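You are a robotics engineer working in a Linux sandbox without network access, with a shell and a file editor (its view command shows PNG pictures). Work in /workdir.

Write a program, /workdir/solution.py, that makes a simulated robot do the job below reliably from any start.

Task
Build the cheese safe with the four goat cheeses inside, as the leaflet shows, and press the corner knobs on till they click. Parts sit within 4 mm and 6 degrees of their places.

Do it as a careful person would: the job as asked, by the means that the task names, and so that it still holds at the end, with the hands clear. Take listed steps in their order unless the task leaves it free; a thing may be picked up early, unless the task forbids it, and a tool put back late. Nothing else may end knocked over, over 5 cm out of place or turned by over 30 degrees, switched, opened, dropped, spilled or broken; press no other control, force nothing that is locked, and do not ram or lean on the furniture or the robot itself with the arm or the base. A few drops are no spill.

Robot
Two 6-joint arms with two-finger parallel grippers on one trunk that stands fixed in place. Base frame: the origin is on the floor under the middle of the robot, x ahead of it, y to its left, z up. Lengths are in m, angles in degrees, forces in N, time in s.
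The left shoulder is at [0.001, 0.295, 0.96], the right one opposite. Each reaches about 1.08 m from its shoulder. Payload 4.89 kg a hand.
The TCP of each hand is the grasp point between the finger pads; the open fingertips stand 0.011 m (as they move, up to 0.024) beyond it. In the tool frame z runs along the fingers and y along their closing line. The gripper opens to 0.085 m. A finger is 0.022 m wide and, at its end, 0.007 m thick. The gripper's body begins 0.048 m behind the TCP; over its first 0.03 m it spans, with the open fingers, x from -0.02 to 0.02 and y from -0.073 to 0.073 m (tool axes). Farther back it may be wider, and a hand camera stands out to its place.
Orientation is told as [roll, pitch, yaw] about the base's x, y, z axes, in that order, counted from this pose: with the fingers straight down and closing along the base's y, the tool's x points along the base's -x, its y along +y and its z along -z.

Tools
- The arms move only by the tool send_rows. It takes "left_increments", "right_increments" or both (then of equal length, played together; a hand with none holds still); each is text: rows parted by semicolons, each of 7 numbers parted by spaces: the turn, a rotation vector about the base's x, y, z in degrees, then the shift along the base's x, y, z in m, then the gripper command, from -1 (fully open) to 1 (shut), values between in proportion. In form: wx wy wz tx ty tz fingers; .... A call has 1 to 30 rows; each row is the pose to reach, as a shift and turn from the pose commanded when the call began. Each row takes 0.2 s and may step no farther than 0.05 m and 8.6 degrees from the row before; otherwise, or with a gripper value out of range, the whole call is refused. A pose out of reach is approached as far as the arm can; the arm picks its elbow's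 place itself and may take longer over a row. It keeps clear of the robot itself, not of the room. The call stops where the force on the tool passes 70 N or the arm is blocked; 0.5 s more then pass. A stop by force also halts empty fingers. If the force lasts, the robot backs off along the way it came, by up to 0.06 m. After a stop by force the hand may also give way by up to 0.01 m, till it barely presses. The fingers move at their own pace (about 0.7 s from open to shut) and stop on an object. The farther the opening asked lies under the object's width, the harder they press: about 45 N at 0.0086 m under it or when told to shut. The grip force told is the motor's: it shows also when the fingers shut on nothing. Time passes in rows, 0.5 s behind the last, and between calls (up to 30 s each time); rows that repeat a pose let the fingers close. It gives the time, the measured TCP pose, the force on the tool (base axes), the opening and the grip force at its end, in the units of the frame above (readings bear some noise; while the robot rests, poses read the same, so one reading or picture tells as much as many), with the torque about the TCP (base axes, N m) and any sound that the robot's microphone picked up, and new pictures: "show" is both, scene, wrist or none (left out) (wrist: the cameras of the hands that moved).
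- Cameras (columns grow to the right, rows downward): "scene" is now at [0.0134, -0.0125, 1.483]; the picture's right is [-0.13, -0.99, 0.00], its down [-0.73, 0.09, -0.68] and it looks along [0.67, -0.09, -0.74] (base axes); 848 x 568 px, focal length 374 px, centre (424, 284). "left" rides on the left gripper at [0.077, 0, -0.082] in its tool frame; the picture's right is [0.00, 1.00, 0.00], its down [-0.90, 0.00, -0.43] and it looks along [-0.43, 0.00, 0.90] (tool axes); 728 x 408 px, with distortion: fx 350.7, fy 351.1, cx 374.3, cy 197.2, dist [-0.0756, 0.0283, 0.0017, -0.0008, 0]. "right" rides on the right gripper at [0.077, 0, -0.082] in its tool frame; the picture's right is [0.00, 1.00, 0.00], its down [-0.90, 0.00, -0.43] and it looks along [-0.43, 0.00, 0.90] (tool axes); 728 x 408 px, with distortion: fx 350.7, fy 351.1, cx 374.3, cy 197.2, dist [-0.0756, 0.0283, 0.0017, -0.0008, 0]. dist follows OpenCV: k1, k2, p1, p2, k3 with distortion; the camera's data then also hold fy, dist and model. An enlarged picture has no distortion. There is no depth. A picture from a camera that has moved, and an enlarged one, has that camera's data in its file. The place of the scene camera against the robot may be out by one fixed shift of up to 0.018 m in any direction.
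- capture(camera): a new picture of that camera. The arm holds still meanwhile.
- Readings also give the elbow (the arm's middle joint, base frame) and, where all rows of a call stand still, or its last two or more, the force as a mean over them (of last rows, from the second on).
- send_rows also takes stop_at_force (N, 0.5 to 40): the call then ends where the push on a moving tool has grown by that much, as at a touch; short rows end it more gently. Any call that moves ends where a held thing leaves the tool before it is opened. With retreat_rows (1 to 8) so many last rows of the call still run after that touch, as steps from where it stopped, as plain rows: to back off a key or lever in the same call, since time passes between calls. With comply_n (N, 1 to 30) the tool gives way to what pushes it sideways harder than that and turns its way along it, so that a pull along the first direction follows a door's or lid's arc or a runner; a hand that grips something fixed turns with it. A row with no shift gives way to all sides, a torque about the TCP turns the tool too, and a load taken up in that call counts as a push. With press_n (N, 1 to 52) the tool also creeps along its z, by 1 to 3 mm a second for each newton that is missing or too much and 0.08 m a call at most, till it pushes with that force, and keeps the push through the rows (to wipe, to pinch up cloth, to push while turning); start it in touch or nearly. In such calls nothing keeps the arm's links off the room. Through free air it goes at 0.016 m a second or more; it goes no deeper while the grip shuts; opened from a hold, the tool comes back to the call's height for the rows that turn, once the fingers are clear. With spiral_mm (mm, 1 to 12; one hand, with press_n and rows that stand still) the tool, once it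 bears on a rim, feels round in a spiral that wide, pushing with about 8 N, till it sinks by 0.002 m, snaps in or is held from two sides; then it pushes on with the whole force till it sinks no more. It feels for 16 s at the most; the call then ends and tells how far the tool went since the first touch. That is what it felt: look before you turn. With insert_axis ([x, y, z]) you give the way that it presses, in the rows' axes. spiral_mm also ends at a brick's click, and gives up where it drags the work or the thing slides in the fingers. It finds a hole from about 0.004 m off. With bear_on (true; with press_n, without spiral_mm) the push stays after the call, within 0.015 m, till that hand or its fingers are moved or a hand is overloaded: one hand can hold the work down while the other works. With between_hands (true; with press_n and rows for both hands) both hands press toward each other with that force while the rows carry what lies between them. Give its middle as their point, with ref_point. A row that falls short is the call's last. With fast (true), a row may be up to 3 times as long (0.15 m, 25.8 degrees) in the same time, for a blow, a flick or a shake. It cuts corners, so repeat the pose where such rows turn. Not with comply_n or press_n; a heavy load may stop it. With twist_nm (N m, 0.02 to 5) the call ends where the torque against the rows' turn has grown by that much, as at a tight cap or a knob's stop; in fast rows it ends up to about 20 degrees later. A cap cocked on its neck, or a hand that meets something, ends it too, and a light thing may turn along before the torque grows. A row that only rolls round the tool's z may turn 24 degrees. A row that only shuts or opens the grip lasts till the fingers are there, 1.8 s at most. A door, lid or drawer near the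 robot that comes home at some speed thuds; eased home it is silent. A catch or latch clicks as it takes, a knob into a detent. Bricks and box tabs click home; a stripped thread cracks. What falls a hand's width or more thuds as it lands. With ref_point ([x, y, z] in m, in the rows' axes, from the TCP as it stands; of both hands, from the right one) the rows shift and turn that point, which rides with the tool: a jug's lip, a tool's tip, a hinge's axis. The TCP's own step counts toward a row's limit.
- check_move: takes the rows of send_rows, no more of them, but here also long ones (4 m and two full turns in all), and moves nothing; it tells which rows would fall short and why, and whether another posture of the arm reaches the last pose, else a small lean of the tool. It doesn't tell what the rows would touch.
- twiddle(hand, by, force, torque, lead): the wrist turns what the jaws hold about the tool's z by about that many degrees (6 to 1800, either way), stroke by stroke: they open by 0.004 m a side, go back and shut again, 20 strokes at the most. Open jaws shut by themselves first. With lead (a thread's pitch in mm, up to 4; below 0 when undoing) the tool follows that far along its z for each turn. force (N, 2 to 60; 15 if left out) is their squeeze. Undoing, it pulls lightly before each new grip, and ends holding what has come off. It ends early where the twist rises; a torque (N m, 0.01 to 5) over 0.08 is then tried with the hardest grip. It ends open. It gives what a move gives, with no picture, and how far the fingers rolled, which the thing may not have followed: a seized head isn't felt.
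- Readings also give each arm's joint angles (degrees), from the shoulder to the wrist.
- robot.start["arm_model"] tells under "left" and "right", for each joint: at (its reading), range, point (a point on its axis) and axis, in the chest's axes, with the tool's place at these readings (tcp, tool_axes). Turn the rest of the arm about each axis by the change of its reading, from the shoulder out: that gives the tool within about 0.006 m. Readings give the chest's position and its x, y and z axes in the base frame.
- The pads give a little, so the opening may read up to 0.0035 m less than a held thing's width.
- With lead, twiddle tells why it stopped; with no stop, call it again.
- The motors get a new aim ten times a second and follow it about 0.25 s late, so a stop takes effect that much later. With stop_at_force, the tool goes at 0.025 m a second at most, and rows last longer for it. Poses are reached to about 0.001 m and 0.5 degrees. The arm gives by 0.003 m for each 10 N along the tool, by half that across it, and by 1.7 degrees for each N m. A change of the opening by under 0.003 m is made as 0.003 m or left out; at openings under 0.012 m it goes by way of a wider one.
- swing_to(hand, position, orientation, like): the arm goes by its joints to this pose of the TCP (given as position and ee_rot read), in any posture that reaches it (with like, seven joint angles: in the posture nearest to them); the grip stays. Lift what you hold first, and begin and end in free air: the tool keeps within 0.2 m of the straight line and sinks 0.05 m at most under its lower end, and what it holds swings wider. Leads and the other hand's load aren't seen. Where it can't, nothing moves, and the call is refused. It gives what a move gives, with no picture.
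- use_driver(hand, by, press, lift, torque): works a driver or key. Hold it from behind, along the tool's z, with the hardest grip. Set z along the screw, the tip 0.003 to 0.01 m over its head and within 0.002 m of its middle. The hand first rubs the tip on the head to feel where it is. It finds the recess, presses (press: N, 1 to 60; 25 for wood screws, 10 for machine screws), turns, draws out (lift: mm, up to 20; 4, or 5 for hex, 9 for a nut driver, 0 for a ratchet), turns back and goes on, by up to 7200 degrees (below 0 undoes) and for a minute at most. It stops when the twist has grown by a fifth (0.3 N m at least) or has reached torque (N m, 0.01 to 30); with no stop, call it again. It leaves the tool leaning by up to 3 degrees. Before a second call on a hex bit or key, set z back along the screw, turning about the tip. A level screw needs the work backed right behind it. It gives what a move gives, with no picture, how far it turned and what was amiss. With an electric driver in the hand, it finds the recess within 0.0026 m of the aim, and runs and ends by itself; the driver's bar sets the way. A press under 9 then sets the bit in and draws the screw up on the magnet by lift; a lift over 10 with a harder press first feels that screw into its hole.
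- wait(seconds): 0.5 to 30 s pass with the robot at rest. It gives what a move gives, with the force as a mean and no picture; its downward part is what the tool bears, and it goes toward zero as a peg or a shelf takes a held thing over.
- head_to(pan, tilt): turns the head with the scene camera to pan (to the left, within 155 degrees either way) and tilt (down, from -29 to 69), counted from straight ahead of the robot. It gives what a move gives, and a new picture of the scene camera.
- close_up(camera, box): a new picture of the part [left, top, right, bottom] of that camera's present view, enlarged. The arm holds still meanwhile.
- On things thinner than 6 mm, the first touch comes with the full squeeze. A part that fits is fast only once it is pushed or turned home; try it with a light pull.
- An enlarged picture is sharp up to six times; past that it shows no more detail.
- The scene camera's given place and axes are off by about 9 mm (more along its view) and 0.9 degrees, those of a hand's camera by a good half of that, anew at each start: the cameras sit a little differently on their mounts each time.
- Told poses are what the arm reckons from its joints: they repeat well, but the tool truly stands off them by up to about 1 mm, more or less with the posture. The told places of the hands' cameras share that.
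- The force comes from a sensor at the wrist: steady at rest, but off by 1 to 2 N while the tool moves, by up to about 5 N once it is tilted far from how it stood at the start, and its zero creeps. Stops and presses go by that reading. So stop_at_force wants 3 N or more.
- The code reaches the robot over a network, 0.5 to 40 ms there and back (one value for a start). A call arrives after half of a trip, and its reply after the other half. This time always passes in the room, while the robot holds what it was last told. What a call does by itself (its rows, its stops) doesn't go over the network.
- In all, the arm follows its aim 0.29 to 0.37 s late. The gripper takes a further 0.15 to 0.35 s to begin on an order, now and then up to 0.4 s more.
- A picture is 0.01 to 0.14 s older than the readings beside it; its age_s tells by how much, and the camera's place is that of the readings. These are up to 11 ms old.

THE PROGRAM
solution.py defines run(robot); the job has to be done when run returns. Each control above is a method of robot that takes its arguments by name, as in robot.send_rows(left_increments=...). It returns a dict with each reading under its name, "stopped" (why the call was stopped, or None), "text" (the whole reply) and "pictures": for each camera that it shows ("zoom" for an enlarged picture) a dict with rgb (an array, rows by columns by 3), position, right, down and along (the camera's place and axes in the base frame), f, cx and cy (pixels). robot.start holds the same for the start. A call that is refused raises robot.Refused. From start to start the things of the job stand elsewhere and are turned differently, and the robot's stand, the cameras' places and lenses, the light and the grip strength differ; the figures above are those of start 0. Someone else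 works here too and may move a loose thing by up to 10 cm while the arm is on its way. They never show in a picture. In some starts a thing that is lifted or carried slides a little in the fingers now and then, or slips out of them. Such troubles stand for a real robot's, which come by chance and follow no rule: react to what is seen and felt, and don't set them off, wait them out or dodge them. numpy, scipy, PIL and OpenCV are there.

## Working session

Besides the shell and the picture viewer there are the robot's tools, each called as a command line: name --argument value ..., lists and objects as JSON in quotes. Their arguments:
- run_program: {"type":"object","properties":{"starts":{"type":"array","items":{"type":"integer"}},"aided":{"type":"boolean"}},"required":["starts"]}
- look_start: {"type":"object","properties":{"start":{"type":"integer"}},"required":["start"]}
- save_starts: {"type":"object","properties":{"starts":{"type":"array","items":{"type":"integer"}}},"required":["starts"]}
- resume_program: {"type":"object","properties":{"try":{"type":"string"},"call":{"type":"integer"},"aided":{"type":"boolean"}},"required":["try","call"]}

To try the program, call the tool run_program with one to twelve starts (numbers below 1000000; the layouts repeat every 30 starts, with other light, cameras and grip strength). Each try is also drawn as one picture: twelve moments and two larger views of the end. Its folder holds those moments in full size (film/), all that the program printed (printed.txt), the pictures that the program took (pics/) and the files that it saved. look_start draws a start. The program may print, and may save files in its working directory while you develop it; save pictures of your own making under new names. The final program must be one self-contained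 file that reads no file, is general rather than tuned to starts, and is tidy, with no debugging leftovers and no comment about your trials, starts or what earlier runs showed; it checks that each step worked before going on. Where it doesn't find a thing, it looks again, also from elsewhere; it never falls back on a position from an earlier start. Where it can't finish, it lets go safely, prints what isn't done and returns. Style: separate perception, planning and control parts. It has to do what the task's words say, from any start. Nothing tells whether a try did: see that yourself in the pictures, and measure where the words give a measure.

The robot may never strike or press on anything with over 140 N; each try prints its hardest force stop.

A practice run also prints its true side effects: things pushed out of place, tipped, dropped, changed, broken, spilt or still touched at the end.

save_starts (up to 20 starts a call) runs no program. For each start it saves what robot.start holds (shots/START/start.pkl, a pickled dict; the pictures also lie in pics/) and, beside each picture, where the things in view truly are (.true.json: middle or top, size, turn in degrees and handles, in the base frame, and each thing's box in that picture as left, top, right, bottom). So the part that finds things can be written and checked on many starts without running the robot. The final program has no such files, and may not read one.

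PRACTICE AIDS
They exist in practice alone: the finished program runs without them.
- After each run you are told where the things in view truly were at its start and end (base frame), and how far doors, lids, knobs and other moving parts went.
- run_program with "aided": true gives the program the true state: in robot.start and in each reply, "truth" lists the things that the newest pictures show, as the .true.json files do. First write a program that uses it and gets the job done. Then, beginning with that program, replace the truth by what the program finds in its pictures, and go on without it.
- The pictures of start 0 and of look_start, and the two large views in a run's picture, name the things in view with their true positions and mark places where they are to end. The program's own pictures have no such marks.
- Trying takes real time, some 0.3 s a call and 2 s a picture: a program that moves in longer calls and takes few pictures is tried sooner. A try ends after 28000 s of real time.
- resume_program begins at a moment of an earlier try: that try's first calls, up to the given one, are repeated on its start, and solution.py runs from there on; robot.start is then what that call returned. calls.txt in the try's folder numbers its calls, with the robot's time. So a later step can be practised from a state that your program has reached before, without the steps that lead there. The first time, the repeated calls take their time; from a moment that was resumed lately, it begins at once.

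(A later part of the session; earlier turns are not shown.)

```bash
cd /workdir && ls runs | tail -15 && cat dev/show.sh && for d in runs/012_*; do echo $d; grep -n -E "gap knob|pressed from|snap|pop" $d/log.txt | cut -c1-140 | head -24; done 2>/dev/null | head -150
```

```text
011_start319
011_start320
011_start321
012_start322
012_start323
012_start324
012_start325
012_start326
012_start327
012_start328
012_start329
012_start330
012_start331
012_start332
012_start333
#!/bin/bash
# show.sh run from to : compact log
sed -E 's/stopped in row ([0-9]+) \(right hand\): the force on the tool changed.{0,40}/FS\1/; s/stopped in row ([0-9]+) \(right hand\): /STOP\1 /; s/; the commanded pose is now the//; s/np.float64//g; s/send_rows //; s/\{.stop_at_force.: ([0-9]+)\}/f\1/; s/ M \[[^]]*\]//' /workdir/runs/$1/log.txt | grep -v -E "facings|capture$" | awk -v a=$2 -v b=$3 '{if (match($0,/^   #[0-9]+/)) n=substr($0,5,RLENGTH-4)+0; if (n>=a && n<=b) print}' | cut -c1-${4:-190}
runs/012_start322
353:  gap knob (0, 0) -0.0
354:   #158 345.9 send_rows n2 {'stop_at_force': 30} [0.7243, -0.2669, 0.9243] [0.1, 0.1, -150.1] F [-1.1, 0.1, 3.4] M [-0.02, 0.02, -0.01] 
371:  gap knob (0, 0) -0.0004
372:   #168 365.2 send_rows n2 {'stop_at_force': 30} [0.8291, -0.3734, 0.9241] [0.1, 0.2, -150.0] F [-2.2, -0.5, 25.9] M [0.12, 0.19, -0.04]
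373:   #169 368.4 send_rows n4  [0.828, -0.3732, 0.9647] [0.2, -0.4, -150.0] F [-0.2, 0.3, -0.1] M [-0.01, 0.01, -0.02] w 0.0385 0.0  ['hear
391:  gap knob (0, 0) 0.0008
392:   #179 389.3 send_rows n2 {'stop_at_force': 30} [0.8281, -0.1599, 0.925] [0.4, -5.0, -75.0] F [-0.4, -1.5, 27.2] M [-0.04, 0.21, 0.04] 
412:  gap knob (0, 0) 0.0008
413:   #190 412.3 send_rows n2 {'stop_at_force': 30} [0.9318, -0.2657, 0.9258] [0.3, -10.7, -30.1] F [0.1, 0.0, 25.4] M [-0.16, 0.17, 0.02] 
runs/012_start323
374:   #168 376.3 send_rows n2 {'stop_at_force': 12} [0.8119, -0.3844, 0.9275] [0.0, -0.1, -149.9] F [-0.1, 0.7, -1.6] M [-0.05, -0.08, 0.0]
375:  gap knob (0, 0) 0.0003
391:   #177 392.4 send_rows n2 {'stop_at_force': 12} [0.7055, -0.2789, 0.9281] [-0.1, 0.0, -149.9] F [0.1, 0.3, -1.5] M [-0.03, -0.1, -0.01]
392:  gap knob (0, 0) -0.0001
409:   #186 410.6 send_rows n2 {'stop_at_force': 12} [0.8108, -0.1704, 0.929] [0.1, -5.1, -89.7] F [-0.3, 0.5, -1.1] M [-0.02, -0.05, 0.01] 
410:  gap knob (0, 0) 0.0002
428:   #195 431.7 send_rows n2 {'stop_at_force': 12} [0.9157, -0.2759, 0.9294] [0.1, -5.0, -44.5] F [-0.5, 0.3, -0.7] M [-0.08, -0.11, 0.0] 
429:  gap knob (0, 0) -0.0001
runs/012_start324
374:  gap knob (0, 0) 0.0009
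375:   #171 380.0 send_rows n2 {'stop_at_force': 30} [0.8113, -0.3767, 0.9237] [0.0, 0.1, -150.8] F [0.1, 0.2, 3.0] M [0.0, 0.17, 0.01] w 0.
391:   #180 396.3 send_rows n2 {'stop_at_force': 12} [0.7067, -0.2693, 0.9268] [0.0, -0.2, -150.8] F [0.6, 1.1, -0.7] M [-0.1, 0.02, 0.01] w
392:  gap knob (0, 0) -0.0005
409:   #189 415.1 send_rows n2 {'stop_at_force': 12} [0.814, -0.1635, 0.9287] [0.2, -5.3, -90.6] F [1.3, 0.5, -0.5] M [-0.09, 0.05, 0.0] w 0
410:  gap knob (0, 0) -0.0006
428:   #198 436.5 send_rows n2 {'stop_at_force': 12} [0.9164, -0.2715, 0.9292] [0.0, -5.1, -30.8] F [1.2, 0.8, 0.0] M [-0.13, 0.15, 0.01] w 
429:  gap knob (0, 0) -0.0001
runs/012_start325
569:   #272 505.9 send_rows n2 {'stop_at_force': 12} [0.8295, -0.3734, 0.9272] [-0.1, -0.2, -149.5] F [-0.7, 0.0, -1.2] M [0.01, 0.04, 0.0] 
570:  gap knob (0, 0) -0.0002
586:   #281 521.8 send_rows n2 {'stop_at_force': 12} [0.7221, -0.2675, 0.927] [0.2, 0.0, -150.1] F [-0.7, -0.4, -0.4] M [0.05, -0.06, 0.0] w
587:  gap knob (0, 0) 0.0012
604:   #290 539.5 send_rows n2 {'stop_at_force': 12} [0.8293, -0.16, 0.9283] [0.2, -5.3, -89.6] F [-0.5, -0.6, -0.7] M [0.04, -0.04, 0.0] w 
605:  gap knob (0, 0) 0.0006
627:   #301 561.9 send_rows n2 {'stop_at_force': 12} [0.9323, -0.2678, 0.9286] [0.4, 7.7, -134.9] F [-0.5, -0.6, -0.1] M [0.09, -0.17, -0.03
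628:  gap knob (0, 0) 0.001
runs/012_start326
388:  gap knob (0, 0) -0.0026
394:   #181 389.9 send_rows n2 {'stop_at_force': 38} [0.6938, -0.2521, 0.946] [-0.1, 0.0, -151.2] F [-1.6, 0.1, 4.6] M [-0.02, -0.07, 0.01] 
395:  pressed from above 0.0006 1
412:  gap knob (0, 0) -0.002
419:   #196 415.6 send_rows n2 {'stop_at_force': 38} [0.8009, -0.1484, 0.9461] [0.2, 0.9, -150.8] F [-0.9, -0.5, 3.7] M [0.04, -0.06, 0.0] w
420:  pressed from above 0.0007 1
440:  gap knob (0, 0) -0.0011
446:   #210 445.4 send_rows n2 {'stop_at_force': 38} [0.7979, -0.3598, 0.9462] [0.5, -5.0, -91.1] F [-0.7, 0.2, 3.6] M [-0.04, -0.05, -0.01]
447:  pressed from above 0.0009 1
466:  gap knob (0, 0) -0.0023
473:   #225 475.8 send_rows n2 {'stop_at_force': 38} [0.9041, -0.2537, 0.9461] [1.0, -5.9, -61.0] F [-1.0, 0.2, 3.3] M [0.0, -0.04, 0.0] w 0
474:  pressed from above 0.0008 1
runs/012_start327
runs/012_start328
409:   #193 379.5 send_rows n2 {'stop_at_force': 12} [0.8181, -0.3664, 0.9273] [0.1, 0.0, -149.0] F [-0.7, 0.5, -1.0] M [-0.04, 0.02, 0.0] w
410:  gap knob (0, 0) -0.0
426:   #202 395.4 send_rows n2 {'stop_at_force': 12} [0.7107, -0.2607, 0.9283] [-0.1, -0.1, -149.5] F [-0.8, 0.2, -1.1] M [-0.05, -0.12, 0.0
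427:  gap knob (0, 0) 0.0001
444:   #211 412.9 send_rows n2 {'stop_at_force': 12} [0.8141, -0.1519, 0.9291] [0.2, -5.1, -74.7] F [-0.7, -0.2, -0.5] M [-0.01, -0.07, 0.02
445:  gap knob (0, 0) 0.0008
463:   #220 432.6 send_rows n2 {'stop_at_force': 12} [0.9199, -0.2586, 0.9289] [0.0, -5.2, -14.4] F [-0.8, 0.0, -0.8] M [-0.05, -0.01, 0.02]
464:  gap knob (0, 0) 0.0007
runs/012_start329
370:  gap knob (0, 0) 0.0012
371:   #169 353.1 send_rows n2 {'stop_at_force': 30} [0.8282, -0.392, 0.9239] [0.0, 0.0, -150.9] F [-0.2, -0.6, 3.6] M [0.15, 0.13, -0.01] w
387:   #178 369.3 send_rows n2 {'stop_at_force': 12} [0.7223, -0.2851, 0.9265] [0.1, 0.2, -150.9] F [0.4, -0.5, -1.3] M [0.1, -0.06, -0.02] 
388:  gap knob (0, 0) -0.0002
405:   #187 387.2 send_rows n2 {'stop_at_force': 12} [0.8312, -0.1793, 0.9293] [0.3, -5.1, -90.9] F [-0.4, -0.4, -0.6] M [0.11, -0.05, 0.0] 
406:  gap knob (0, 0) 0.0002
424:   #196 407.4 send_rows n2 {'stop_at_force': 12} [0.9329, -0.2923, 0.9294] [0.3, 10.3, -120.9] F [-0.2, -0.7, -0.7] M [0.11, -0.08, 0.0]
425:  gap knob (0, 0) 0.0004
runs/012_start330
349:  gap knob (0, 0) 0.0007
356:   #161 344.3 send_rows n2 {'stop_at_force': 38} [0.8306, -0.3726, 0.9472] [0.5, 0.5, -149.9] F [-0.8, -0.4, 3.4] M [0.07, -0.03, 0.02] 
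357:  pressed from above 0.0009 1
374:  gap knob (0, 0) -0.001
381:   #176 371.3 send_rows n2 {'stop_at_force': 38} [0.8297, -0.1612, 0.947] [0.3, 1.0, -149.9] F [-0.8, -0.5, 3.7] M [0.08, 0.0, 0.03] w 0
382:  pressed from above 0.0007 1
400:  gap knob (0, 0) 0.0008
406:   #190 395.5 send_rows n2 {'stop_at_force': 38} [0.7234, -0.2654, 0.947] [0.5, -5.1, -90.1] F [-1.1, -0.8, 3.4] M [0.09, -0.05, 0.02] w
407:  pressed from above 0.0008 1
415:   #193 402.3 send_rows n10  [0.6447, -0.2538, 0.8282] [1.8, 10.0, -119.3] F [-8.4, 6.0, 7.8] M [-0.65, -1.0, 0.15] w 0.0384 1.1  ['hear
416:   #194 403.3 send_rows n1  [0.6476, -0.2567, 0.8219] [-1.9, 9.9, -120.5] F [0.9, -1.1, 0.2] M [0.16, 0.13, 0.05] w 0.0381 0.0  ['heard:
436:  gap knob (0, 0) 0.0004
443:   #209 436.9 send_rows n2 {'stop_at_force': 38} [0.9344, -0.2671, 0.947] [-0.3, -11.1, 19.1] F [-1.2, -1.6, 3.6] M [0.23, -0.03, 0.05] 
444:  pressed from above 0.0011 1
runs/012_start331
471:   #170 449.5 send_rows n2 {'stop_at_force': 12} [0.7006, -0.2644, 0.9263] [0.0, -0.1, -148.8] F [-0.4, 0.4, -1.6] M [0.02, -0.12, -0.03
472:  gap knob (0, 0) -0.0008
489:  gap knob (0, 0) 0.0008
490:   #180 468.2 send_rows n2 {'stop_at_force': 30} [0.8089, -0.3679, 0.9237] [0.1, 0.0, -148.8] F [-1.1, -0.4, 3.6] M [0.13, -0.05, 0.01] 
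507:   #189 488.4 send_rows n2 {'stop_at_force': 12} [0.8034, -0.1545, 0.9272] [0.0, -5.0, -74.1] F [-0.1, -0.3, -1.5] M [0.04, -0.11, 0.0] 
508:  gap knob (0, 0) 0.0008
526:   #198 509.0 send_rows n2 {'stop_at_force': 12} [0.9106, -0.2593, 0.928] [0.0, -5.3, -44.0] F [-0.1, -0.6, -0.6] M [0.01, -0.14, 0.02] 
527:  gap knob (0, 0) -0.0008
runs/012_start332
376:  gap knob (0, 0) -0.0009
385:  gap knob (0, 0) -0.0022
395:  gap knob (0, 0) -0.0076
405:  gap knob (0, 0) -0.0072
413:  gap knob (0, 0) -0.0078
437:   #203 413.2 send_rows n2 {'stop_at_force': 12} [0.7139, -0.2859, 0.9283] [-0.2, -0.2, 14.7] F [0.6, -0.4, -1.8] M [0.09, -0.02, 0.03] 
438:  gap knob (0, 0) 0.0001
461:  gap knob (0, 0) 0.0047
471:  gap knob (0, 0) -0.0083
481:  gap knob (0, 0) -0.0083
491:  gap knob (0, 0) -0.0085
499:  gap knob (0, 0) -0.0089
527:  gap knob (0, 0) 0.0097
534:  gap knob (0, 0) 0.0089
537:  gap knob (1.5, 0) 0.0067
547:  gap knob (0, 0) -0.0031
555:  pressed from above -0.0047 0
1144:   #512 886.4 send_rows n2 {'stop_at_force': 12} [0.8195, -0.1786, 0.9297] [-0.4, 5.1, 104.6] F [-1.0, -1.1, -1.8] M [0.1, -0.07, 0.05]
1145:  gap knob (0, 0) 0.0006
1162:   #521 909.7 send_rows n2 {'stop_at_force': 12} [0.8178, -0.3922, 0.9293] [-0.1, -5.1, -15.0] F [-0.8, -1.0, -1.9] M [0.07, -0.16, 0.0
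1163:  gap knob (0, 0) -0.0004
runs/012_start333
```

```bash
cd /workdir && cat dev/harness.py && cat dev/build.py && cat dev/mock.py && cat dev/events.py
```

```text
# ---- development harness ----
import pickle as _pk, time as _time, traceback as _tb, base64 as _b64, zlib as _zl
np.set_printoptions(precision=4,suppress=True,linewidth=250)
_KINDS={k.name:k for k in (FLOOR,*LEAFLET_STEPS)}
_NAMES={'rack':'drying rack','cheese':'goat cheese','post':'grooved post','gauze panel':'gauze panel','front panel':'front panel','roof':'safe roof','knob':'corner knob','floor':'cheese safe floor'}
class _S: n=0; log=None; truth=[]; verbose=False; notes=[]; t=0; quiet=False; cpu=0
def _log(*a,show=False):
    s=' '.join(str(x) for x in a)
    if _S.log: _S.log.write(s+'\n'); _S.log.flush()
    if (show or _S.verbose) and not _S.quiet: print(s)
def _d(a,b):
    r,v=difference(a,b); R=a[:3,:3].T
    return '(%.1f %.1f %.1f mm; %.1f %.1f %.1f)'%(*(1000*R@v),*(R@r))
def _true(name,pose,kind=None):
    k=_KINDS[name]; c=apply(pose,k.height/2*Z)
    T=[t for t in _S.truth if t['name']==_NAMES[name]]
    if not T: return ''
    t=min(T,key=lambda t:np.linalg.norm(c-t['centre']))
    e=1000*pose[:3,:3].T@(c-t['centre'])
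    return 'err(%.1f %.1f %.1f; yaw %.1f tilt %s)'%(*e,(yaw_of(pose)-t['yaw']+180)%360-180,t['tilt'])
def _state(b):
    w=b.world
    return dict(mount=b.arm.mount,opening=b.arm.opening,strength=b.arm.strength,board=(w.board.pose,w.board.xs,w.board.ys),floor=w.floor,built=[(k.name,s) for k,s in w.built],
                loose=[(p.kind.name,p.pose) for p in w.loose],stands=[(p.kind.name,p.pose) for p in w.stands],kin=b.kinematics.__dict__)
def _restore(b,s):
    b.kinematics.__dict__.update(s['kin']); b.arm.mount=s['mount']; b.arm.opening=s['opening']; b.arm.strength=s.get('strength',45)
    w=b.world=World(Area(*s['board'])); w.floor=s['floor']; b.planner=Planner(b.kinematics,w)
    w.built=[(_KINDS[k],i) for k,i in s['built']]; w.loose=[Part(_KINDS[k],p) for k,p in s['loose']]; w.stands=[Part(_KINDS[k],p) for k,p in s['stands']]
def note(tag,*a):
    _S.notes.append((_S.n,tag,*a))
    if tag=='checkpoint':
        if _S.rec: _pk.dump(('checkpoint',_S.n,_state(a[0])),_S.rec); _S.rec.flush()
        _log('== call',_S.n,'t %.0f cpu %.0f'%(_S.t,_time.process_time()),'built',len(a[0].world.built))
    elif tag=='mount': _log('mount',_d(np.eye(4),a[0]),'q %.2f'%a[1].quality,'floor',a[1].pose[:3,3],_true('floor',a[1].pose),show=True)
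    elif tag=='surveyed':
        w=a[0]; _log('found',{k.name[:5]:len(w.loose_parts(k)) for k in LEAFLET_STEPS},show=True)
        for p in w.loose: _log('  ',p.kind.name,(inverse(w.floor)@p.pose)[:3,3],round(yaw_of(inverse(w.floor)@p.pose),1),_true(p.kind.name,p.pose))
    elif tag=='loose': _log(' loose',a[0],'q %.2f/%.0f'%(a[1].quality,a[1].length),_d(a[2],a[1].pose),_true(a[0],a[1].pose))
    elif tag=='placed': _log(' placed',a[0],a[3],'q %.2f/%.0f'%(a[1].quality,a[1].length),_d(a[2],a[1].pose),_true(a[0],a[2]))
    elif tag=='held':
        job,held,tool,w=a; name=job.kind.name
        _log(' held',name,'q %.2f/%.0f'%(held.quality,held.length),'vs grip',_d(tool@inverse(job.grip),held.pose),_true(name,held.pose))
    elif tag=='safe':
        safe,job,tool=a
        _log(' safe q %.2f/%.0f'%(safe.quality,safe.length),_true('floor',safe.pose),'part vs seat',_d(safe.pose@job.seat,tool@inverse(job.grip)))
    elif tag=='route': pass
    else: _log(' ',tag,*[round(float(x),4) if isinstance(x,(float,np.floating)) else x for x in a],show=False)
_S.rec=None
class _Recorder:
    def __init__(s,robot):
        s._r=robot; s.start=robot.start; s.Refused=robot.Refused; s._save('start',{},robot.start)
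    def _save(s,name,kw,r):
        if r.get('truth'): _S.truth=r['truth']
        _S.t=r.get('t',_S.t)
        if _S.rec:
            q=dict(r); q['pictures']={c:{**p,'rgb':cv2.imencode('.png',np.ascontiguousarray(p['rgb']),[cv2.IMWRITE_PNG_COMPRESSION,1])[1]} for c,p in (r.get('pictures') or {}).items()}
            _pk.dump((name,kw,q),_S.rec); _S.rec.flush()
        if 'right_position' in r and name!='start':
            ex=[l for l in r['text'].split('\n') if not l.startswith(('left_','right_','chest','head','t:','right joints','left joints','stopped'))]
            rows=kw.get('right_increments','').split(';')
            _log('   #%d %.1f %s n%d'%(_S.n,r['t'],name,len(rows)),{k:v for k,v in kw.items() if 'incr' not in k} or '',r['right_position'],r['right_ee_rot'],'F',r['right_ft_force'],'M',r['right_moment'],'w',r['right_gripper_width'],r['right_gripper_force'],(r['stopped'] or '')[:90],ex or '')
        elif name!='start': _log('   #%d %s'%(_S.n,name))
    def __getattr__(s,name):
        def call(**kw):
            _S.n+=1
            r=getattr(s._r,name)(**kw); s._save(name,kw,r); return r
        return call
_run=run
def run(robot):
    _S.log=open('log.txt','w'); _S.rec=open('rec.pkl','wb')
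    if _RESUME:
        state=_pk.loads(_zl.decompress(_b64.b64decode(_RESUME)))
        Builder.survey=lambda b:_restore(b,state); Builder.PARKED=Arm(robot,'left').pose
        robot.start.setdefault('arm_model',None); Kinematics.__init__=lambda *a:None
    try: _run(_Recorder(robot))
    except Exception: _log(_tb.format_exc(),show=True)
    _log('end: calls',_S.n,'t',_S.t,'cpu %.0f'%_time.process_time(),show=True)
"""python dev/build.py final | dev [--resume TRY CALL] [--patch file]"""
import glob,sys,re,pickle,base64,zlib
src=''.join(open(f).read() for f in sorted(glob.glob('/workdir/src/*.py')))
a=sys.argv[1:]
if a[0]=='final':
    src=''.join(l for l in src.splitlines(True) if not re.match(r'\s*note\(',l))
else:
    res=''
    if '--resume' in a:
        i=a.index('--resume'); f=open(f'/workdir/runs/{a[i+1]}/rec.pkl','rb'); st=None
        while True:
            try: e=pickle.load(f)
            except EOFError: break
            if e[0]=='checkpoint' and e[1]==int(a[i+2]): st=e[2]
        res=base64.b64encode(zlib.compress(pickle.dumps(st))).decode(); assert st
    src+=open('/workdir/dev/harness.py').read()+f'\n_RESUME={res!r}\n'
    if '--patch' in a: src+=open(a[a.index('--patch')+1]).read()
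compile(src,'solution.py','exec'); open('/workdir/solution.py','w').write(src); print(len(src.splitlines()),'lines')
"""A crude offline stand-in for the robot (flat rendering, no dynamics), to shake out logic errors."""
import sys,os,glob,json,pickle
exec(''.join(open(f).read() for f in sorted(glob.glob('/workdir/src/*.py')))+open('/workdir/dev/harness.py').read()+"\n_RESUME=''\n")
LAYOUT={RACK:[(-.3,.105,0)],CHEESE:[(u,-.105,0) for u in(.15,.23,.31,.39)],POST:[(u,v,0) for u in(.145,.2) for v in(-.035,.025)],PANEL:[(u,-.061,90) for u in(-.418,-.362,-.306)],FRONT:[(-.25,-.061,90)],ROOF:[(.34,.05,0)],KNOB:[(u,v,0) for u in(-.14,-.195) for v in(-.107,-.047)]}
COL={FLOOR:(215,150,70),RACK:(215,180,120),CHEESE:(225,225,210),POST:(220,185,110),PANEL:(50,110,85),FRONT:(150,40,35),ROOF:(220,190,115),KNOB:(70,38,25)}
DARK=(60,35,25)
def painted(k):
    out=[(s,COL[k]) for s in k.shape.solids]
    if k is ROOF: out=[out[0]]+[(s,DARK) for s,c in out[1:]]
    if k is FRONT: out[-2]=(out[-2][0],(220,215,190)); out[-1]=(out[-1][0],(200,160,60))
    for i,m in enumerate(m for m in k.shape.marks if len(m)>2): out.append((Solid(np.vstack([m+[0,0,1e-4],m-[0,0,1e-3]])),(50,55,60) if k is FLOOR and i==0 else DARK))
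    return out
PAINT={k:painted(k) for k in COL}
class Mock:
    class Refused(Exception): pass
    def __init__(s,n,events=()):
        s.st=st=pickle.load(open(f'/workdir/shots/{n}/start.pkl','rb')); s.rng=np.random.default_rng(n); s.events=list(events); s.n=0
        t=[t for t in json.load(open(f'/workdir/shots/{n}/pics/000_scene.true.json'))['things'] if 'floor' in t['name']][0]
        s.F=F=shift([*t['centre'][:2],0.742])@turn(t['yaw']*Z); s.floor=Part(FLOOR,F)
        s.parts=[Part(k,F@shift([u,v,0])@turn(a*Z)) for k,L in LAYOUT.items() for u,v,a in L]
        s.static=[(block(.7,.32,-.05,-.004),(200,140,70),F@shift([0,.1,0])),(box((-.46,.46),(-.146,.184),(-.004,0)),(125,128,135),F)]
        s.static+=[(so,DARK,p.pose) for p in s.parts if p.kind.stand for so in p.kind.stand.solids]
        s.tool={h:frame(Rotation.from_euler('xyz',st[h+'_ee_rot'],degrees=True).as_matrix(),st[h+'_position'])@DOWN for h in('left','right')}
        s.w=0.085; s.f=0; s.held=None; s.t=0; s.err=np.eye(4); s.clicked=set()
        s.cam=inverse(s.tool['right'])@View(st['pictures']['right']).told; s.cam[:3,3]=CAMERA_PLACE
        s.mount=shift(s.rng.normal(0,.003,3))@turn(s.rng.normal(0,.3,3)); s.smount=shift(s.rng.normal(0,.005,3))@turn(s.rng.normal(0,.5,3))
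        s.start={**st,**s.read()}; s.rays={}
    def read(s,stopped=None,sound=''):
        r=dict(t=s.t,stopped=stopped,text=sound,pictures={})
        for h in s.tool:
            T=s.tool[h]@(s.err if h=='right' else np.eye(4))
            r[h+'_position']=list(T[:3,3].round(4).tolist()); r[h+'_ee_rot']=Rotation.from_matrix((T@DOWN)[:3,:3]).as_euler('xyz',degrees=True).round(1).tolist()
            r[h+'_ft_force']=[0,0,0]; r[h+'_moment']=[0,0,0]; r[h+'_gripper_width']=round(s.w,4) if h=='right' else .085; r[h+'_gripper_force']=s.f
        r['truth']=[dict(name=_NAMES[p.kind.name],centre=apply(p.pose,p.kind.height/2*Z),yaw=yaw_of(p.pose),tilt=round(angle_between(p.pose[:3,2],Z))) for p in [s.floor,*s.parts]]
        return r
    def render(s,pic,told,mount,extra):
        v=View({**pic,'position':told[:3,3],'right':told[:3,0],'down':told[:3,1],'along':told[:3,2]},mount); W,H=v.size
        if W not in s.rays:
            xy=(np.dstack(np.meshgrid(np.arange(W),np.arange(H)))-v.middle)/v.focal
            if v.distortion is not None: xy=cv2.undistortPoints(xy.reshape(-1,1,2),np.eye(3),np.array(v.distortion,float)).reshape(H,W,2)
            s.rays[W]=np.dstack([xy,np.ones((H,W))]).astype(np.float32)
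        R=s.rays[W]; im=np.zeros((H,W,3),np.float32)+(110,60,50); dep=np.full((H,W),9.,np.float32)
        for so,col,T in s.static+[(so,c,p.pose) for p in [s.floor,*s.parts] for so,c in PAINT[p.kind]]+extra:
            L=inverse(v.pose)@T; c=apply(L,so.corners)
            if c[:,2].max()<0.01: continue
            if c[:,2].min()<0.02: x0,y0,x1,y1=0,0,W,H
            else: px=v.pixels(c); m=3+0.04*np.ptp(px,axis=0).max(); x0,y0=np.maximum(px.min(0)-m,0).astype(int); x1,y1=np.minimum(px.max(0)+m,(W,H)).astype(int)
            if x1<=x0 or y1<=y0: continue
            n=(so.planes[:,:3]@L[:3,:3].T).astype(np.float32); d=(so.planes[:,3]-n@L[:3,3]).astype(np.float32)
            rate=R[y0:y1,x0:x1]@n.T; rate[np.abs(rate)<1e-9]=1e-9; t=-d/rate
            en=np.where(rate<0,t,-1); k=en.argmax(-1); en=en.max(-1); hit=(en<np.where(rate>0,t,9).min(-1))&(en>0)&(en<dep[y0:y1,x0:x1])
            sh=0.68+0.32*(so.planes[:,:3]@T[:3,:3].T)@unit(np.array([-.45,.2,.87]))
            dep[y0:y1,x0:x1][hit]=en[hit]; im[y0:y1,x0:x1][hit]=sh[k[hit]][:,None]*col
        im=cv2.GaussianBlur(im,(0,0),0.8)+s.rng.normal(0,1.5,im.shape)
        return {**pic,'rgb':im.clip(0,255).astype(np.uint8),'position':told[:3,3],'right':told[:3,0],'down':told[:3,1],'along':told[:3,2]}
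    def tick(s):
        s.n+=1
        for e in list(s.events):
            if e(s): s.events.remove(e)
    def capture(s,camera):
        s.tick(); pic=s.st['pictures'][camera]; T=s.tool['right']@s.err
        p=s.render(pic,View(pic).told,s.smount,[]) if camera=='scene' else s.render(pic,T@s.cam,s.mount,[(so,(30,30,30),T) for so in fingers(round(s.w,3)).solids[1:3]+fingers(round(s.w,3)).solids[4:]]+[(so,(30,30,30) if i%2==0 else (130,130,130),T@shift((0,np.sign(so.centre[1])*(s.w-.085)/2,fingertip(s.w)-fingertip(.085)))) for i,so in enumerate(open_pads().solids)])
        return dict(stopped=None,text='',pictures={camera:p},truth=s.read()['truth'])
    def head_to(s,pan,tilt): return s.capture('scene')
    def wait(s,seconds): return s.read()
    def support(s,p):
        """The height at which the part comes to rest where it is, and the slot's pose if it's over one."""
        k=p.kind
        for sl in k.slots:
            for a in np.arange(0,360,k.symmetry) if k.symmetry else [yaw_of(inverse(s.floor.pose@sl)@p.pose)]:
                S=s.floor.pose@sl@turn(a*Z); low=k.body.corners[k.body.corners[:,2]<1e-4]
                miss=np.linalg.norm((apply(S,low)-apply(p.pose,low))[:,:2],axis=1).max()
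                if miss<0.0018 or (not k.travel and miss<0.01): return S[2,3],(S if k.travel else None)
                if miss<0.01: return S[2,3]+k.travel,None
        inside=np.abs(apply(inverse(s.floor.pose),p.pose[:3,3])[:2]).max()<0.095
        return 0.742+(max(0.03,*[q.pose[2,3]-.742+.01 for q in s.parts if q.kind in(RACK,ROOF) and q is not p and distance(q.pose,s.floor.pose)<.16]+[0]) if inside else 0),None
    def send_rows(s,left_increments=None,right_increments=None,**kw):
        s.tick(); h='left' if left_increments else 'right'; rows=np.array([[float(x) for x in r.split()] for r in (left_increments or right_increments).split(';')])
        A=prev=s.tool[h]; assert len(rows)<=30 and np.abs(rows[:,6]).max()<=1; stopped=None; sound=''
        for r in rows:
            B=displaced(A,r[:3],r[3:6]); a,d=difference(prev,B)
            if np.linalg.norm(a)>8.6 or np.linalg.norm(d)>0.05: raise s.Refused('row too long')
            prev=B
        s.t+=0.2*len(rows)+0.7
        if h=='left': s.tool[h]=B; return s.read()
        if np.abs(rows[:,:6]).max()>1e-4: s.err=shift(s.rng.normal(0,.0002,3))@turn(s.rng.normal(0,.1,3))
        want=(1-rows[-1,6])/2*.085
        if s.held and want>s.held[0].kind.hold.width+.001: s.drop()
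        for r in rows:
            B=displaced(A,r[:3],r[3:6]); T=B@s.err
            if s.held:
                p,G=s.held; old=p.pose; p.pose=T@inverse(G); z,S=s.support(p); sinking=p.pose[2,3]<old[2,3]-0.001 and np.linalg.norm((p.pose-old)[:2,3])<0.004
                if p.kind is KNOB and S is not None and id(p) not in s.clicked and sinking and p.pose[2,3]<z+0.003:
                    if kw.get('stop_at_force',70)<15: z+=0.003
                    else: s.clicked.add(id(p)); sound='heard: snap'
                if p.pose[2,3]<z-0.0005 and sinking:
                    B=raised(B,z-p.pose[2,3]); p.pose=raised(p.pose,z-p.pose[2,3]); stopped='stopped: the force on the tool changed'
            s.tool[h]=B; T=B@s.err
            pts=apply(T,hand(round(max(s.w,want),3)).skin)
            for q in [s.floor,*s.parts]:
                if not(s.held and q is s.held[0]) and q.kind.body.gap(apply(inverse(q.pose),pts)).min()<-0.001: print('MOCK: hand touches',q.kind.name,'call',s.n)
            if stopped: break
        if not s.held:
            s.w=want; s.f=0 if want>0.001 else 45
            for p in s.parts:
                c=apply(inverse(T)@p.pose,p.kind.hold.height*Z)
                if want<p.kind.hold.width and np.linalg.norm(c)<0.027 and abs(c[1])<0.012:
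                    p.pose=shift(-c[1]*T[:3,1])@p.pose; s.held=(p,inverse(p.pose)@T); s.w=p.kind.hold.width; s.f=6 if want else 45
        return s.read(stopped,sound)
    def drop(s):
        p=s.held[0]; s.held=None; z,S=s.support(p); hz=p.pose[2,3]
        p.pose=levelled(p.pose) if S is None else S.copy(); p.pose[2,3]=hz if p.kind is KNOB and S is not None and id(p) not in s.clicked and hz<z+.011 else z
    def report(s):
        bad=[]
        for p in s.parts:
            d=min(distance(p.pose,s.floor.pose@sl) for sl in p.kind.slots)
            if d>0.003: bad.append((p.kind.name,round(d,3)))
        print('MOCK RESULT',bad or 'all in place','clicks',len(s.clicked))
if __name__=='__main__':
    os.makedirs('/tmp/mock/'+sys.argv[1],exist_ok=True); os.chdir('/tmp/mock/'+sys.argv[1]); ev=[]
    if len(sys.argv)>2: exec(open('/workdir/dev/events.py').read()); ev=eval(sys.argv[2])
    m=Mock(int(sys.argv[1]),ev); run(m); m.report()
def part_near(m,kind,k=0):
    return sorted((p for p in m.parts if p.kind is kind),key=lambda p:distance(p.pose,m.tool['right']))[k]
def move(kind,d,yaw=0,k=0,within=0.12):
    """moves the k-th nearest part of a kind (floor-frame shift d) once the hand is near it"""
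    def e(m):
        if m.held or m.w>0.08 or abs(m.w-kind.hold.opening)>0.001: return False
        p=part_near(m,kind,k); q=part_near(m,kind,0)
        if distance(q.pose,m.tool['right'])>within or distance(q.pose,m.floor.pose)<0.11 or distance(p.pose,m.floor.pose)<0.11: return False
        p.pose=shift(m.F[:3,:2]@d)@p.pose@turn(yaw*Z); print('EVENT moved',kind.name,m.n); return True
    return e
def slide(kind,dz,swing=0,dx=0):
    def e(m):
        if not(m.held and m.held[0].kind is kind and m.held[0].pose[2,3]>0.77): return False
        p,G=m.held; c=shift(kind.hold.height*Z); T=m.tool['right']@m.err
        new=shift(T[:3,0]*dx-Z*dz)@(p.pose@c)@frame(Rotation.from_rotvec(swing*(p.pose[:3,:3].T@T[:3,1]),degrees=True).as_matrix(),(0,0,0))@inverse(c)
        p.pose=new; m.held=(p,inverse(new)@T); print('EVENT slid',kind.name,m.n); return True
    return e
def drop(kind,where,yaw=0,z=0):
    def e(m):
        if not(m.held and m.held[0].kind is kind and m.held[0].pose[2,3]>0.77): return False
        p=m.held[0]; m.held=None; m.w=0.0 if not kind.hold.squeeze else .047; m.f=45*(not kind.hold.squeeze); p.pose=m.F@shift([*where,z])@turn(yaw*Z); print('EVENT dropped',kind.name,m.n); return True
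    return e
def move_safe(kind,d,yaw=0):
    def e(m):
        if not(m.held and m.held[0].kind is kind): return False
        D=shift(m.F[:3,:2]@d)@m.floor.pose@turn(yaw*Z)@inverse(m.floor.pose)
        for p in m.parts:
            if p is not m.held[0] and np.abs(apply(inverse(m.floor.pose),p.pose[:3,3])[:2]).max()<0.095: p.pose=D@p.pose
        m.floor.pose=D@m.floor.pose; print('EVENT moved safe',m.n); return True
    return e
```

```bash
cd /workdir && dev/show.sh 012_start326 172 183 230; echo; dev/show.sh 012_start330 153 163 230; echo; dev/show.sh 012_start322 152 170 230; echo; dev/show.sh 012_start332 165 200 230
```

```text
   #172 374.8 n2 f4 [0.5851, -0.1892, 0.7687] [0.1, 0.0, -151.3] F [-0.4, 0.2, 0.1] w 0.0379 0.0  
   #173 376.3 n1  [0.5851, -0.1892, 0.7686] [0.1, 0.0, -151.3] F [-0.3, 0.4, 0.2] w 0.0196 27.0  
   #174 379.7 n13  [0.6934, -0.2526, 0.9478] [0.0, -0.1, -150.9] F [-0.6, 0.2, 0.5] w 0.0196 26.8  
 held knob q 1.00/135 vs grip (0.0 -0.4 0.2 mm; 0.0 -0.0 0.0) err(-0.1 -1.7 -0.9; yaw 0.1 tilt 0)
 safe q 0.96/649 err(1.0 -1.5 0.4; yaw -0.0 tilt 0) part vs seat (0.3 -0.6 21.0 mm; 0.1 0.0 0.1)
   #176 382.1 n2 f12 [0.6943, -0.252, 0.9242] [0.0, 0.1, -150.8] F [-0.8, -0.3, -0.1] w 0.0196 27.3 FS2
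  gap knob (0, 0) -0.0026
   #177 383.8 n2 f30 [0.6942, -0.2512, 0.9235] [0.2, -0.2, -150.7] F [-1.0, -0.3, 3.5] w 0.0196 26.1 FS2
 held knob q 1.00/69 vs grip (-1.0 -4.2 0.1 mm; 0.0 0.0 -0.0) err(-0.8 -5.0 -5.0; yaw -1.7 tilt 1)
   #179 386.2 n3  [0.692, -0.2529, 0.957] [0.2, -0.1, -150.8] F [-0.8, -0.2, -0.2] w 0.0384 0.1  
   #180 387.7 n1  [0.692, -0.2528, 0.957] [0.2, -0.1, -150.7] F [-0.6, 0.1, -0.4] w 0.0 21.5  
   #181 389.9 n2 f38 [0.6938, -0.2521, 0.946] [-0.1, 0.0, -151.2] F [-1.6, 0.1, 4.6] w 0.0 16.8 FS2snap']
  pressed from above 0.0006 1
   #182 392.4 n4  [0.6926, -0.2523, 1.0003] [-0.1, 0.0, -151.2] F [-0.2, -0.1, -0.5] w 0.0379 0.0  
 placed knob 0 q 1.00/132 (0.5 0.4 0.0 mm; 0.0 -0.0 0.0) err(-0.2 -1.3 -0.7; yaw -2.0 tilt 0)
== call 183 t 392 cpu 58 built 15
  job knob 3 0 255 0 0.0189

   #153 332.3 n17  [0.829, -0.3735, 0.9488] [0.0, -0.1, -149.9] F [0.2, -0.2, 0.2] w 0.0195 29.2  
 held knob q 1.00/123 vs grip (-0.3 -0.4 0.1 mm; -0.0 0.0 -0.0) err(270.3 32.8 180.1; yaw 0.1 tilt 0)
 safe q 0.95/2083 err(-0.4 -0.0 1.6; yaw 0.2 tilt 0) part vs seat (-0.6 -1.1 21.5 mm; 0.1 -0.2 -0.1)
   #155 334.6 n2 f12 [0.8302, -0.3733, 0.928] [0.0, -0.2, -149.9] F [-0.2, -0.4, -0.1] w 0.0195 28.9 FS2
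  gap knob (0, 0) 0.0007
   #156 336.3 n2 f30 [0.8303, -0.3731, 0.9243] [0.1, 0.1, -149.9] F [-3.0, -0.8, 29.0] w 0.0195 28.1  
 held knob q 1.00/60 vs grip (-1.3 -4.1 0.2 mm; 0.0 -0.0 0.0) err(270.1 30.4 154.9; yaw 0.1 tilt 0)
   #158 339.5 n3  [0.8291, -0.373, 0.9427] [-0.3, -0.3, -149.9] F [0.0, -0.4, -0.3] w 0.0384 0.1  
   #159 340.4 n1  [0.8289, -0.373, 0.958] [0.1, 0.1, -149.9] F [0.0, -0.4, -0.3] w 0.0384 0.2  
   #160 341.9 n1  [0.829, -0.373, 0.9581] [0.1, 0.1, -149.9] F [0.3, -0.2, -0.2] w 0.0 20.9  
   #161 344.3 n2 f38 [0.8306, -0.3726, 0.9472] [0.5, 0.5, -149.9] F [-0.8, -0.4, 3.4] w 0.0 19.4 FS2snap']
  pressed from above 0.0009 1
   #162 346.4 n4  [0.8283, -0.3725, 1.0007] [0.2, 0.2, -149.9] F [0.1, -0.3, -0.4] w 0.0381 0.0  
 placed knob 1 q 0.98/132 (0.3 -0.4 0.3 mm; 0.0 -0.0 -0.0) err(269.8 33.6 159.1; yaw 0.0 tilt 0)
== call 163 t 346 cpu 48 built 15
  job knob 3 0 255 0 0.0119

   #153 336.5 n2 f4 [0.6142, -0.2061, 0.7698] [0.1, 0.0, -150.1] F [-0.2, 0.1, 0.2] w 0.0376 0.1  
   #154 337.9 n1  [0.6142, -0.2061, 0.7698] [0.1, 0.0, -150.1] F [-0.3, 0.3, 0.3] w 0.0196 31.6  
   #155 341.4 n13  [0.723, -0.2674, 0.9492] [0.1, 0.0, -150.1] F [-0.6, 0.3, -0.1] w 0.0196 31.5  
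 held knob q 0.98/132 vs grip (-0.2 -0.3 0.1 mm; -0.0 0.0 -0.0) err(-0.0 -0.9 0.3; yaw -0.1 tilt 0)
 safe q 1.00/815 err(0.2 -0.6 1.2; yaw 0.1 tilt 0) part vs seat (-0.3 -0.5 21.4 mm; 0.1 -0.1 -0.2)
   #157 343.7 n2 f12 [0.7243, -0.2673, 0.9277] [0.0, 0.0, -150.1] F [-0.4, 0.2, -0.2] w 0.0196 31.6 FS2
  gap knob (0, 0) -0.0
   #158 345.9 n2 f30 [0.7243, -0.2669, 0.9243] [0.1, 0.1, -150.1] F [-1.1, 0.1, 3.4] w 0.0196 31.5 FS2snap']
   #159 348.1 n4  [0.7236, -0.2671, 0.9779] [-0.2, -0.2, -149.7] F [-0.4, 0.2, -0.2] w 0.0385 0.0  
 placed knob 0 q 1.00/153 (0.6 0.2 -0.0 mm; -0.0 0.0 0.0) err(-0.8 -1.1 -0.1; yaw -4.0 tilt 0)
== call 160 t 348 cpu 49 built 15
  job knob 1 0 255 0 0.0266
   #161 351.7 n8  [0.6568, -0.1631, 0.8243] [0.2, -0.2, -150.0] F [0.2, 0.1, -0.3] w 0.0385 0.0  
 loose knob q 1.00/150 (-0.1 -1.0 0.0 mm; 0.0 0.0 0.0) err(-120.2 25.7 -158.1; yaw -4.0 tilt 0)
   #163 354.8 n2 f4 [0.6561, -0.164, 0.7696] [0.2, -0.2, -150.0] F [-0.3, 0.4, 0.1] w 0.0385 0.1  
   #164 356.3 n1  [0.6561, -0.164, 0.7695] [0.2, -0.2, -150.0] F [0.2, 0.3, 0.0] w 0.0196 31.8  
   #165 361.2 n17  [0.8273, -0.3732, 0.949] [0.0, -0.1, -150.0] F [-0.5, 0.4, 0.5] w 0.0196 32.0  
 held knob q 0.98/135 vs grip (-0.1 -0.2 -0.0 mm; -0.0 0.0 0.0) err(148.8 -1.3 21.4; yaw -4.0 tilt 0)
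 safe q 0.76/1973 err(0.0 -1.1 1.9; yaw 0.0 tilt 0) part vs seat (-0.9 -0.4 20.8 mm; 0.1 0.1 -0.0)
   #167 363.5 n2 f12 [0.8284, -0.3732, 0.9278] [0.0, -0.2, -150.0] F [-0.2, 0.2, 0.0] w 0.0196 31.7 FS2
  gap knob (0, 0) -0.0004
   #168 365.2 n2 f30 [0.8291, -0.3734, 0.9241] [0.1, 0.2, -150.0] F [-2.2, -0.5, 25.9] w 0.0196 31.7  ['heard: snap']
   #169 368.4 n4  [0.828, -0.3732, 0.9647] [0.2, -0.4, -150.0] F [-0.2, 0.3, -0.1] w 0.0385 0.0  ['heard: pop']
   #170 369.3 n1  [0.8288, -0.3736, 0.9789] [0.1, 0.3, -150.0] F [-0.1, 0.1, 0.1] w 0.0385 0.0  
 placed knob 0 q 0.98/162 (-1.0 0.3 -0.2 mm; 0.0 0.0 0.0) err(-0.2 -1.7 0.3; yaw -3.8 tilt 0)
 placed knob 1 q 1.00/153 (0.3 0.0 0.4 mm; 0.0 -0.0 -0.0) err(149.8 -1.7 0.3; yaw -3.8 tilt 0)
== call 171 t 369 cpu 51 built 16
  job knob 3 0 330 5 8.8185

   #165 353.6 n1  [0.6055, -0.2243, 0.7703] [-0.2, 0.2, -150.5] F [0.0, -0.2, -0.4] w 0.0197 31.0  
   #166 357.0 n13  [0.714, -0.2875, 0.9497] [-0.1, 0.0, -149.9] F [-0.2, -0.5, -0.5] w 0.0197 30.7  
 held knob q 1.00/123 vs grip (-0.3 -1.3 0.7 mm; 0.1 -0.0 -0.0) err(-0.7 -1.0 -0.1; yaw -1.9 tilt 0)
 safe q 0.95/1064 err(0.5 -0.2 2.3; yaw -0.4 tilt 0) part vs seat (0.6 -1.4 21.9 mm; -0.0 0.1 0.5)
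   #168 359.3 n2 f12 [0.7148, -0.286, 0.9269] [-0.1, -0.1, -150.4] F [0.0, -0.6, -0.5] w 0.0197 30.9 FS2
  gap knob (0, 0) -0.0009
   #169 361.1 n2 f30 [0.715, -0.2856, 0.9253] [0.1, 0.2, -150.4] F [-1.2, -0.2, 3.7] w 0.0197 31.0 FS2
 held knob q 1.00/60 vs grip (-2.0 -7.5 -5.1 mm; -0.0 0.0 0.0) err(-2.6 -8.5 -7.6; yaw -4.4 tilt 1)
   #171 363.1 n4  [0.7213, -0.2824, 0.9533] [0.1, 0.1, -150.4] F [0.0, -0.4, -1.0] w 0.0197 31.3  
 held knob q 0.62/117 vs grip (0.8 3.1 0.5 mm; 0.1 -0.0 -0.0) err(-1.7 -5.1 -7.1; yaw -4.4 tilt 1)
 safe q 0.96/1223 err(0.8 0.1 2.1; yaw -0.4 tilt 0) part vs seat (0.5 2.7 21.0 mm; 0.0 -0.2 0.0)
   #173 365.9 n2 f12 [0.7194, -0.2836, 0.9301] [0.1, 0.2, -150.5] F [-0.1, -0.5, -0.8] w 0.0197 31.1 FS2
  gap knob (0, 0) -0.0022
   #174 367.4 n2 f30 [0.7205, -0.2834, 0.9249] [0.0, 0.2, -150.5] F [-0.1, 0.0, 20.2] w 0.0197 30.4  
 held knob q 0.80/60 vs grip (-0.9 -3.8 -0.0 mm; 0.0 0.0 0.0) err(-2.5 -10.1 -9.5; yaw -1.5 tilt 42)
   #176 369.4 n5  [0.7207, -0.2828, 0.9436] [-0.2, -0.1, -150.5] F [-0.2, -0.7, -0.9] w 0.0197 30.7  
   #177 370.2 n1  [0.7218, -0.281, 0.9538] [-0.2, -0.1, -150.5] F [-0.3, -0.8, -0.9] w 0.0197 30.6  
 held knob q 0.54/123 vs grip (-1.2 -4.4 -4.9 mm; -0.0 0.0 -0.0) err(-3.8 -14.1 -14.6; yaw -1.5 tilt 42)
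 safe q 0.94/1254 err(0.2 0.1 2.3; yaw -0.4 tilt 0) part vs seat (-0.6 0.1 21.4 mm; -0.1 0.1 -0.1)
   #179 372.9 n2 f12 [0.7222, -0.2811, 0.9248] [0.2, 0.2, -150.0] F [0.1, 0.0, 5.2] w 0.0197 30.5  
  gap knob (0, 0) -0.0076
   #180 374.1 n2 f30 [0.7225, -0.281, 0.9247] [0.2, 0.3, -149.9] F [-1.9, -1.3, 24.5] w 0.0197 30.9  
 held knob q 0.71/63 vs grip (0.0 0.1 -0.0 mm; -0.0 0.0 0.0) err(-2.7 -9.7 -9.8; yaw -0.9 tilt 43)
   #182 376.2 n5  [0.7212, -0.2817, 0.9422] [-0.2, -0.1, -150.4] F [-0.1, -0.3, -0.8] w 0.0197 30.3  
   #183 377.0 n1  [0.7212, -0.2817, 0.9541] [-0.2, -0.1, -150.4] F [0.3, -0.5, -1.1] w 0.0197 30.9  
 held knob q 0.44/117 vs grip (0.0 0.1 -0.1 mm; -0.0 0.0 0.0) err(-3.2 -9.7 -9.4; yaw -1.4 tilt 44)
 safe q 0.93/1243 err(0.6 0.0 2.2; yaw -0.5 tilt 0) part vs seat (-0.7 -0.7 21.8 mm; -0.1 0.1 0.1)
   #185 379.7 n2 f12 [0.722, -0.2818, 0.9251] [0.0, 0.1, -150.9] F [1.2, -0.4, 5.7] w 0.0197 30.7  
  gap knob (0, 0) -0.0072
   #186 380.9 n2 f30 [0.7223, -0.2819, 0.9249] [0.1, 0.2, -150.9] F [-2.6, -1.4, 26.2] w 0.0197 30.6  
 held knob q 0.71/63 vs grip (0.1 0.1 -0.0 mm; -0.0 0.0 0.0) err(-2.8 -9.7 -9.6; yaw -0.9 tilt 43)
   #188 383.0 n5  [0.7213, -0.2816, 0.9408] [-0.1, 0.0, -150.4] F [0.0, -1.0, -0.8] w 0.0197 30.9  
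   #189 383.8 n1  [0.7216, -0.2806, 0.955] [-0.1, 0.0, -150.4] F [0.1, -0.5, -1.1] w 0.0197 30.9  
   #190 387.3 n13  [0.6136, -0.2193, 0.7862] [0.1, 0.1, -150.5] F [-0.3, -0.7, -0.3] w 0.0197 30.4  
   #191 389.0 n2 f12 [0.6136, -0.2193, 0.7665] [0.0, 0.1, -150.4] F [-1.5, -1.3, 6.6] w 0.0197 31.0  
  gap knob (0, 0) -0.0078
   #192 391.6 n4  [0.6135, -0.2194, 0.8196] [0.1, 0.1, -150.5] F [-0.3, -0.6, -1.1] w 0.038 0.0  
  mishap the knob doesn't go in
   #193 397.4 n24  [0.7811, -0.2977, 1.0427] [0.1, 0.0, 14.8] F [-0.1, -0.7, -0.4] w 0.0853 0.1  
== call 194 t 397 cpu 58 built 14
  job knob 0 0 60 0 0.0203
   #195 400.9 n9  [0.6049, -0.224, 0.8253] [0.0, -0.2, 14.7] F [-0.2, -0.8, -0.3] w 0.038 0.1  
  found knob 0 0.7273 132.0 1
 loose knob q 0.73/132 (4.0 16.5 0.0 mm; 0.0 0.0 0.0) err(-0.2 0.3 2.8; yaw 13.6 tilt 85)
  job knob 0 0 60 0 0.0191
   #197 403.1 n2  [0.6493, -0.1821, 0.8249] [0.0, -0.1, 14.7] F [-0.2, -1.2, -0.7] w 0.038 0.2  
 loose knob q 0.98/135 (0.3 0.6 -0.0 mm; 0.0 0.0 0.0) err(-3.8 44.8 2.6; yaw 13.6 tilt 85)
   #199 406.0 n2 f4 [0.6489, -0.1823, 0.7708] [0.1, -0.2, 14.7] F [0.0, -0.6, -0.1] w 0.038 0.1  
   #200 407.2 n1  [0.6489, -0.1823, 0.7707] [0.1, -0.2, 14.2] F [0.1, -0.7, -0.1] w 0.0197 30.9  
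```

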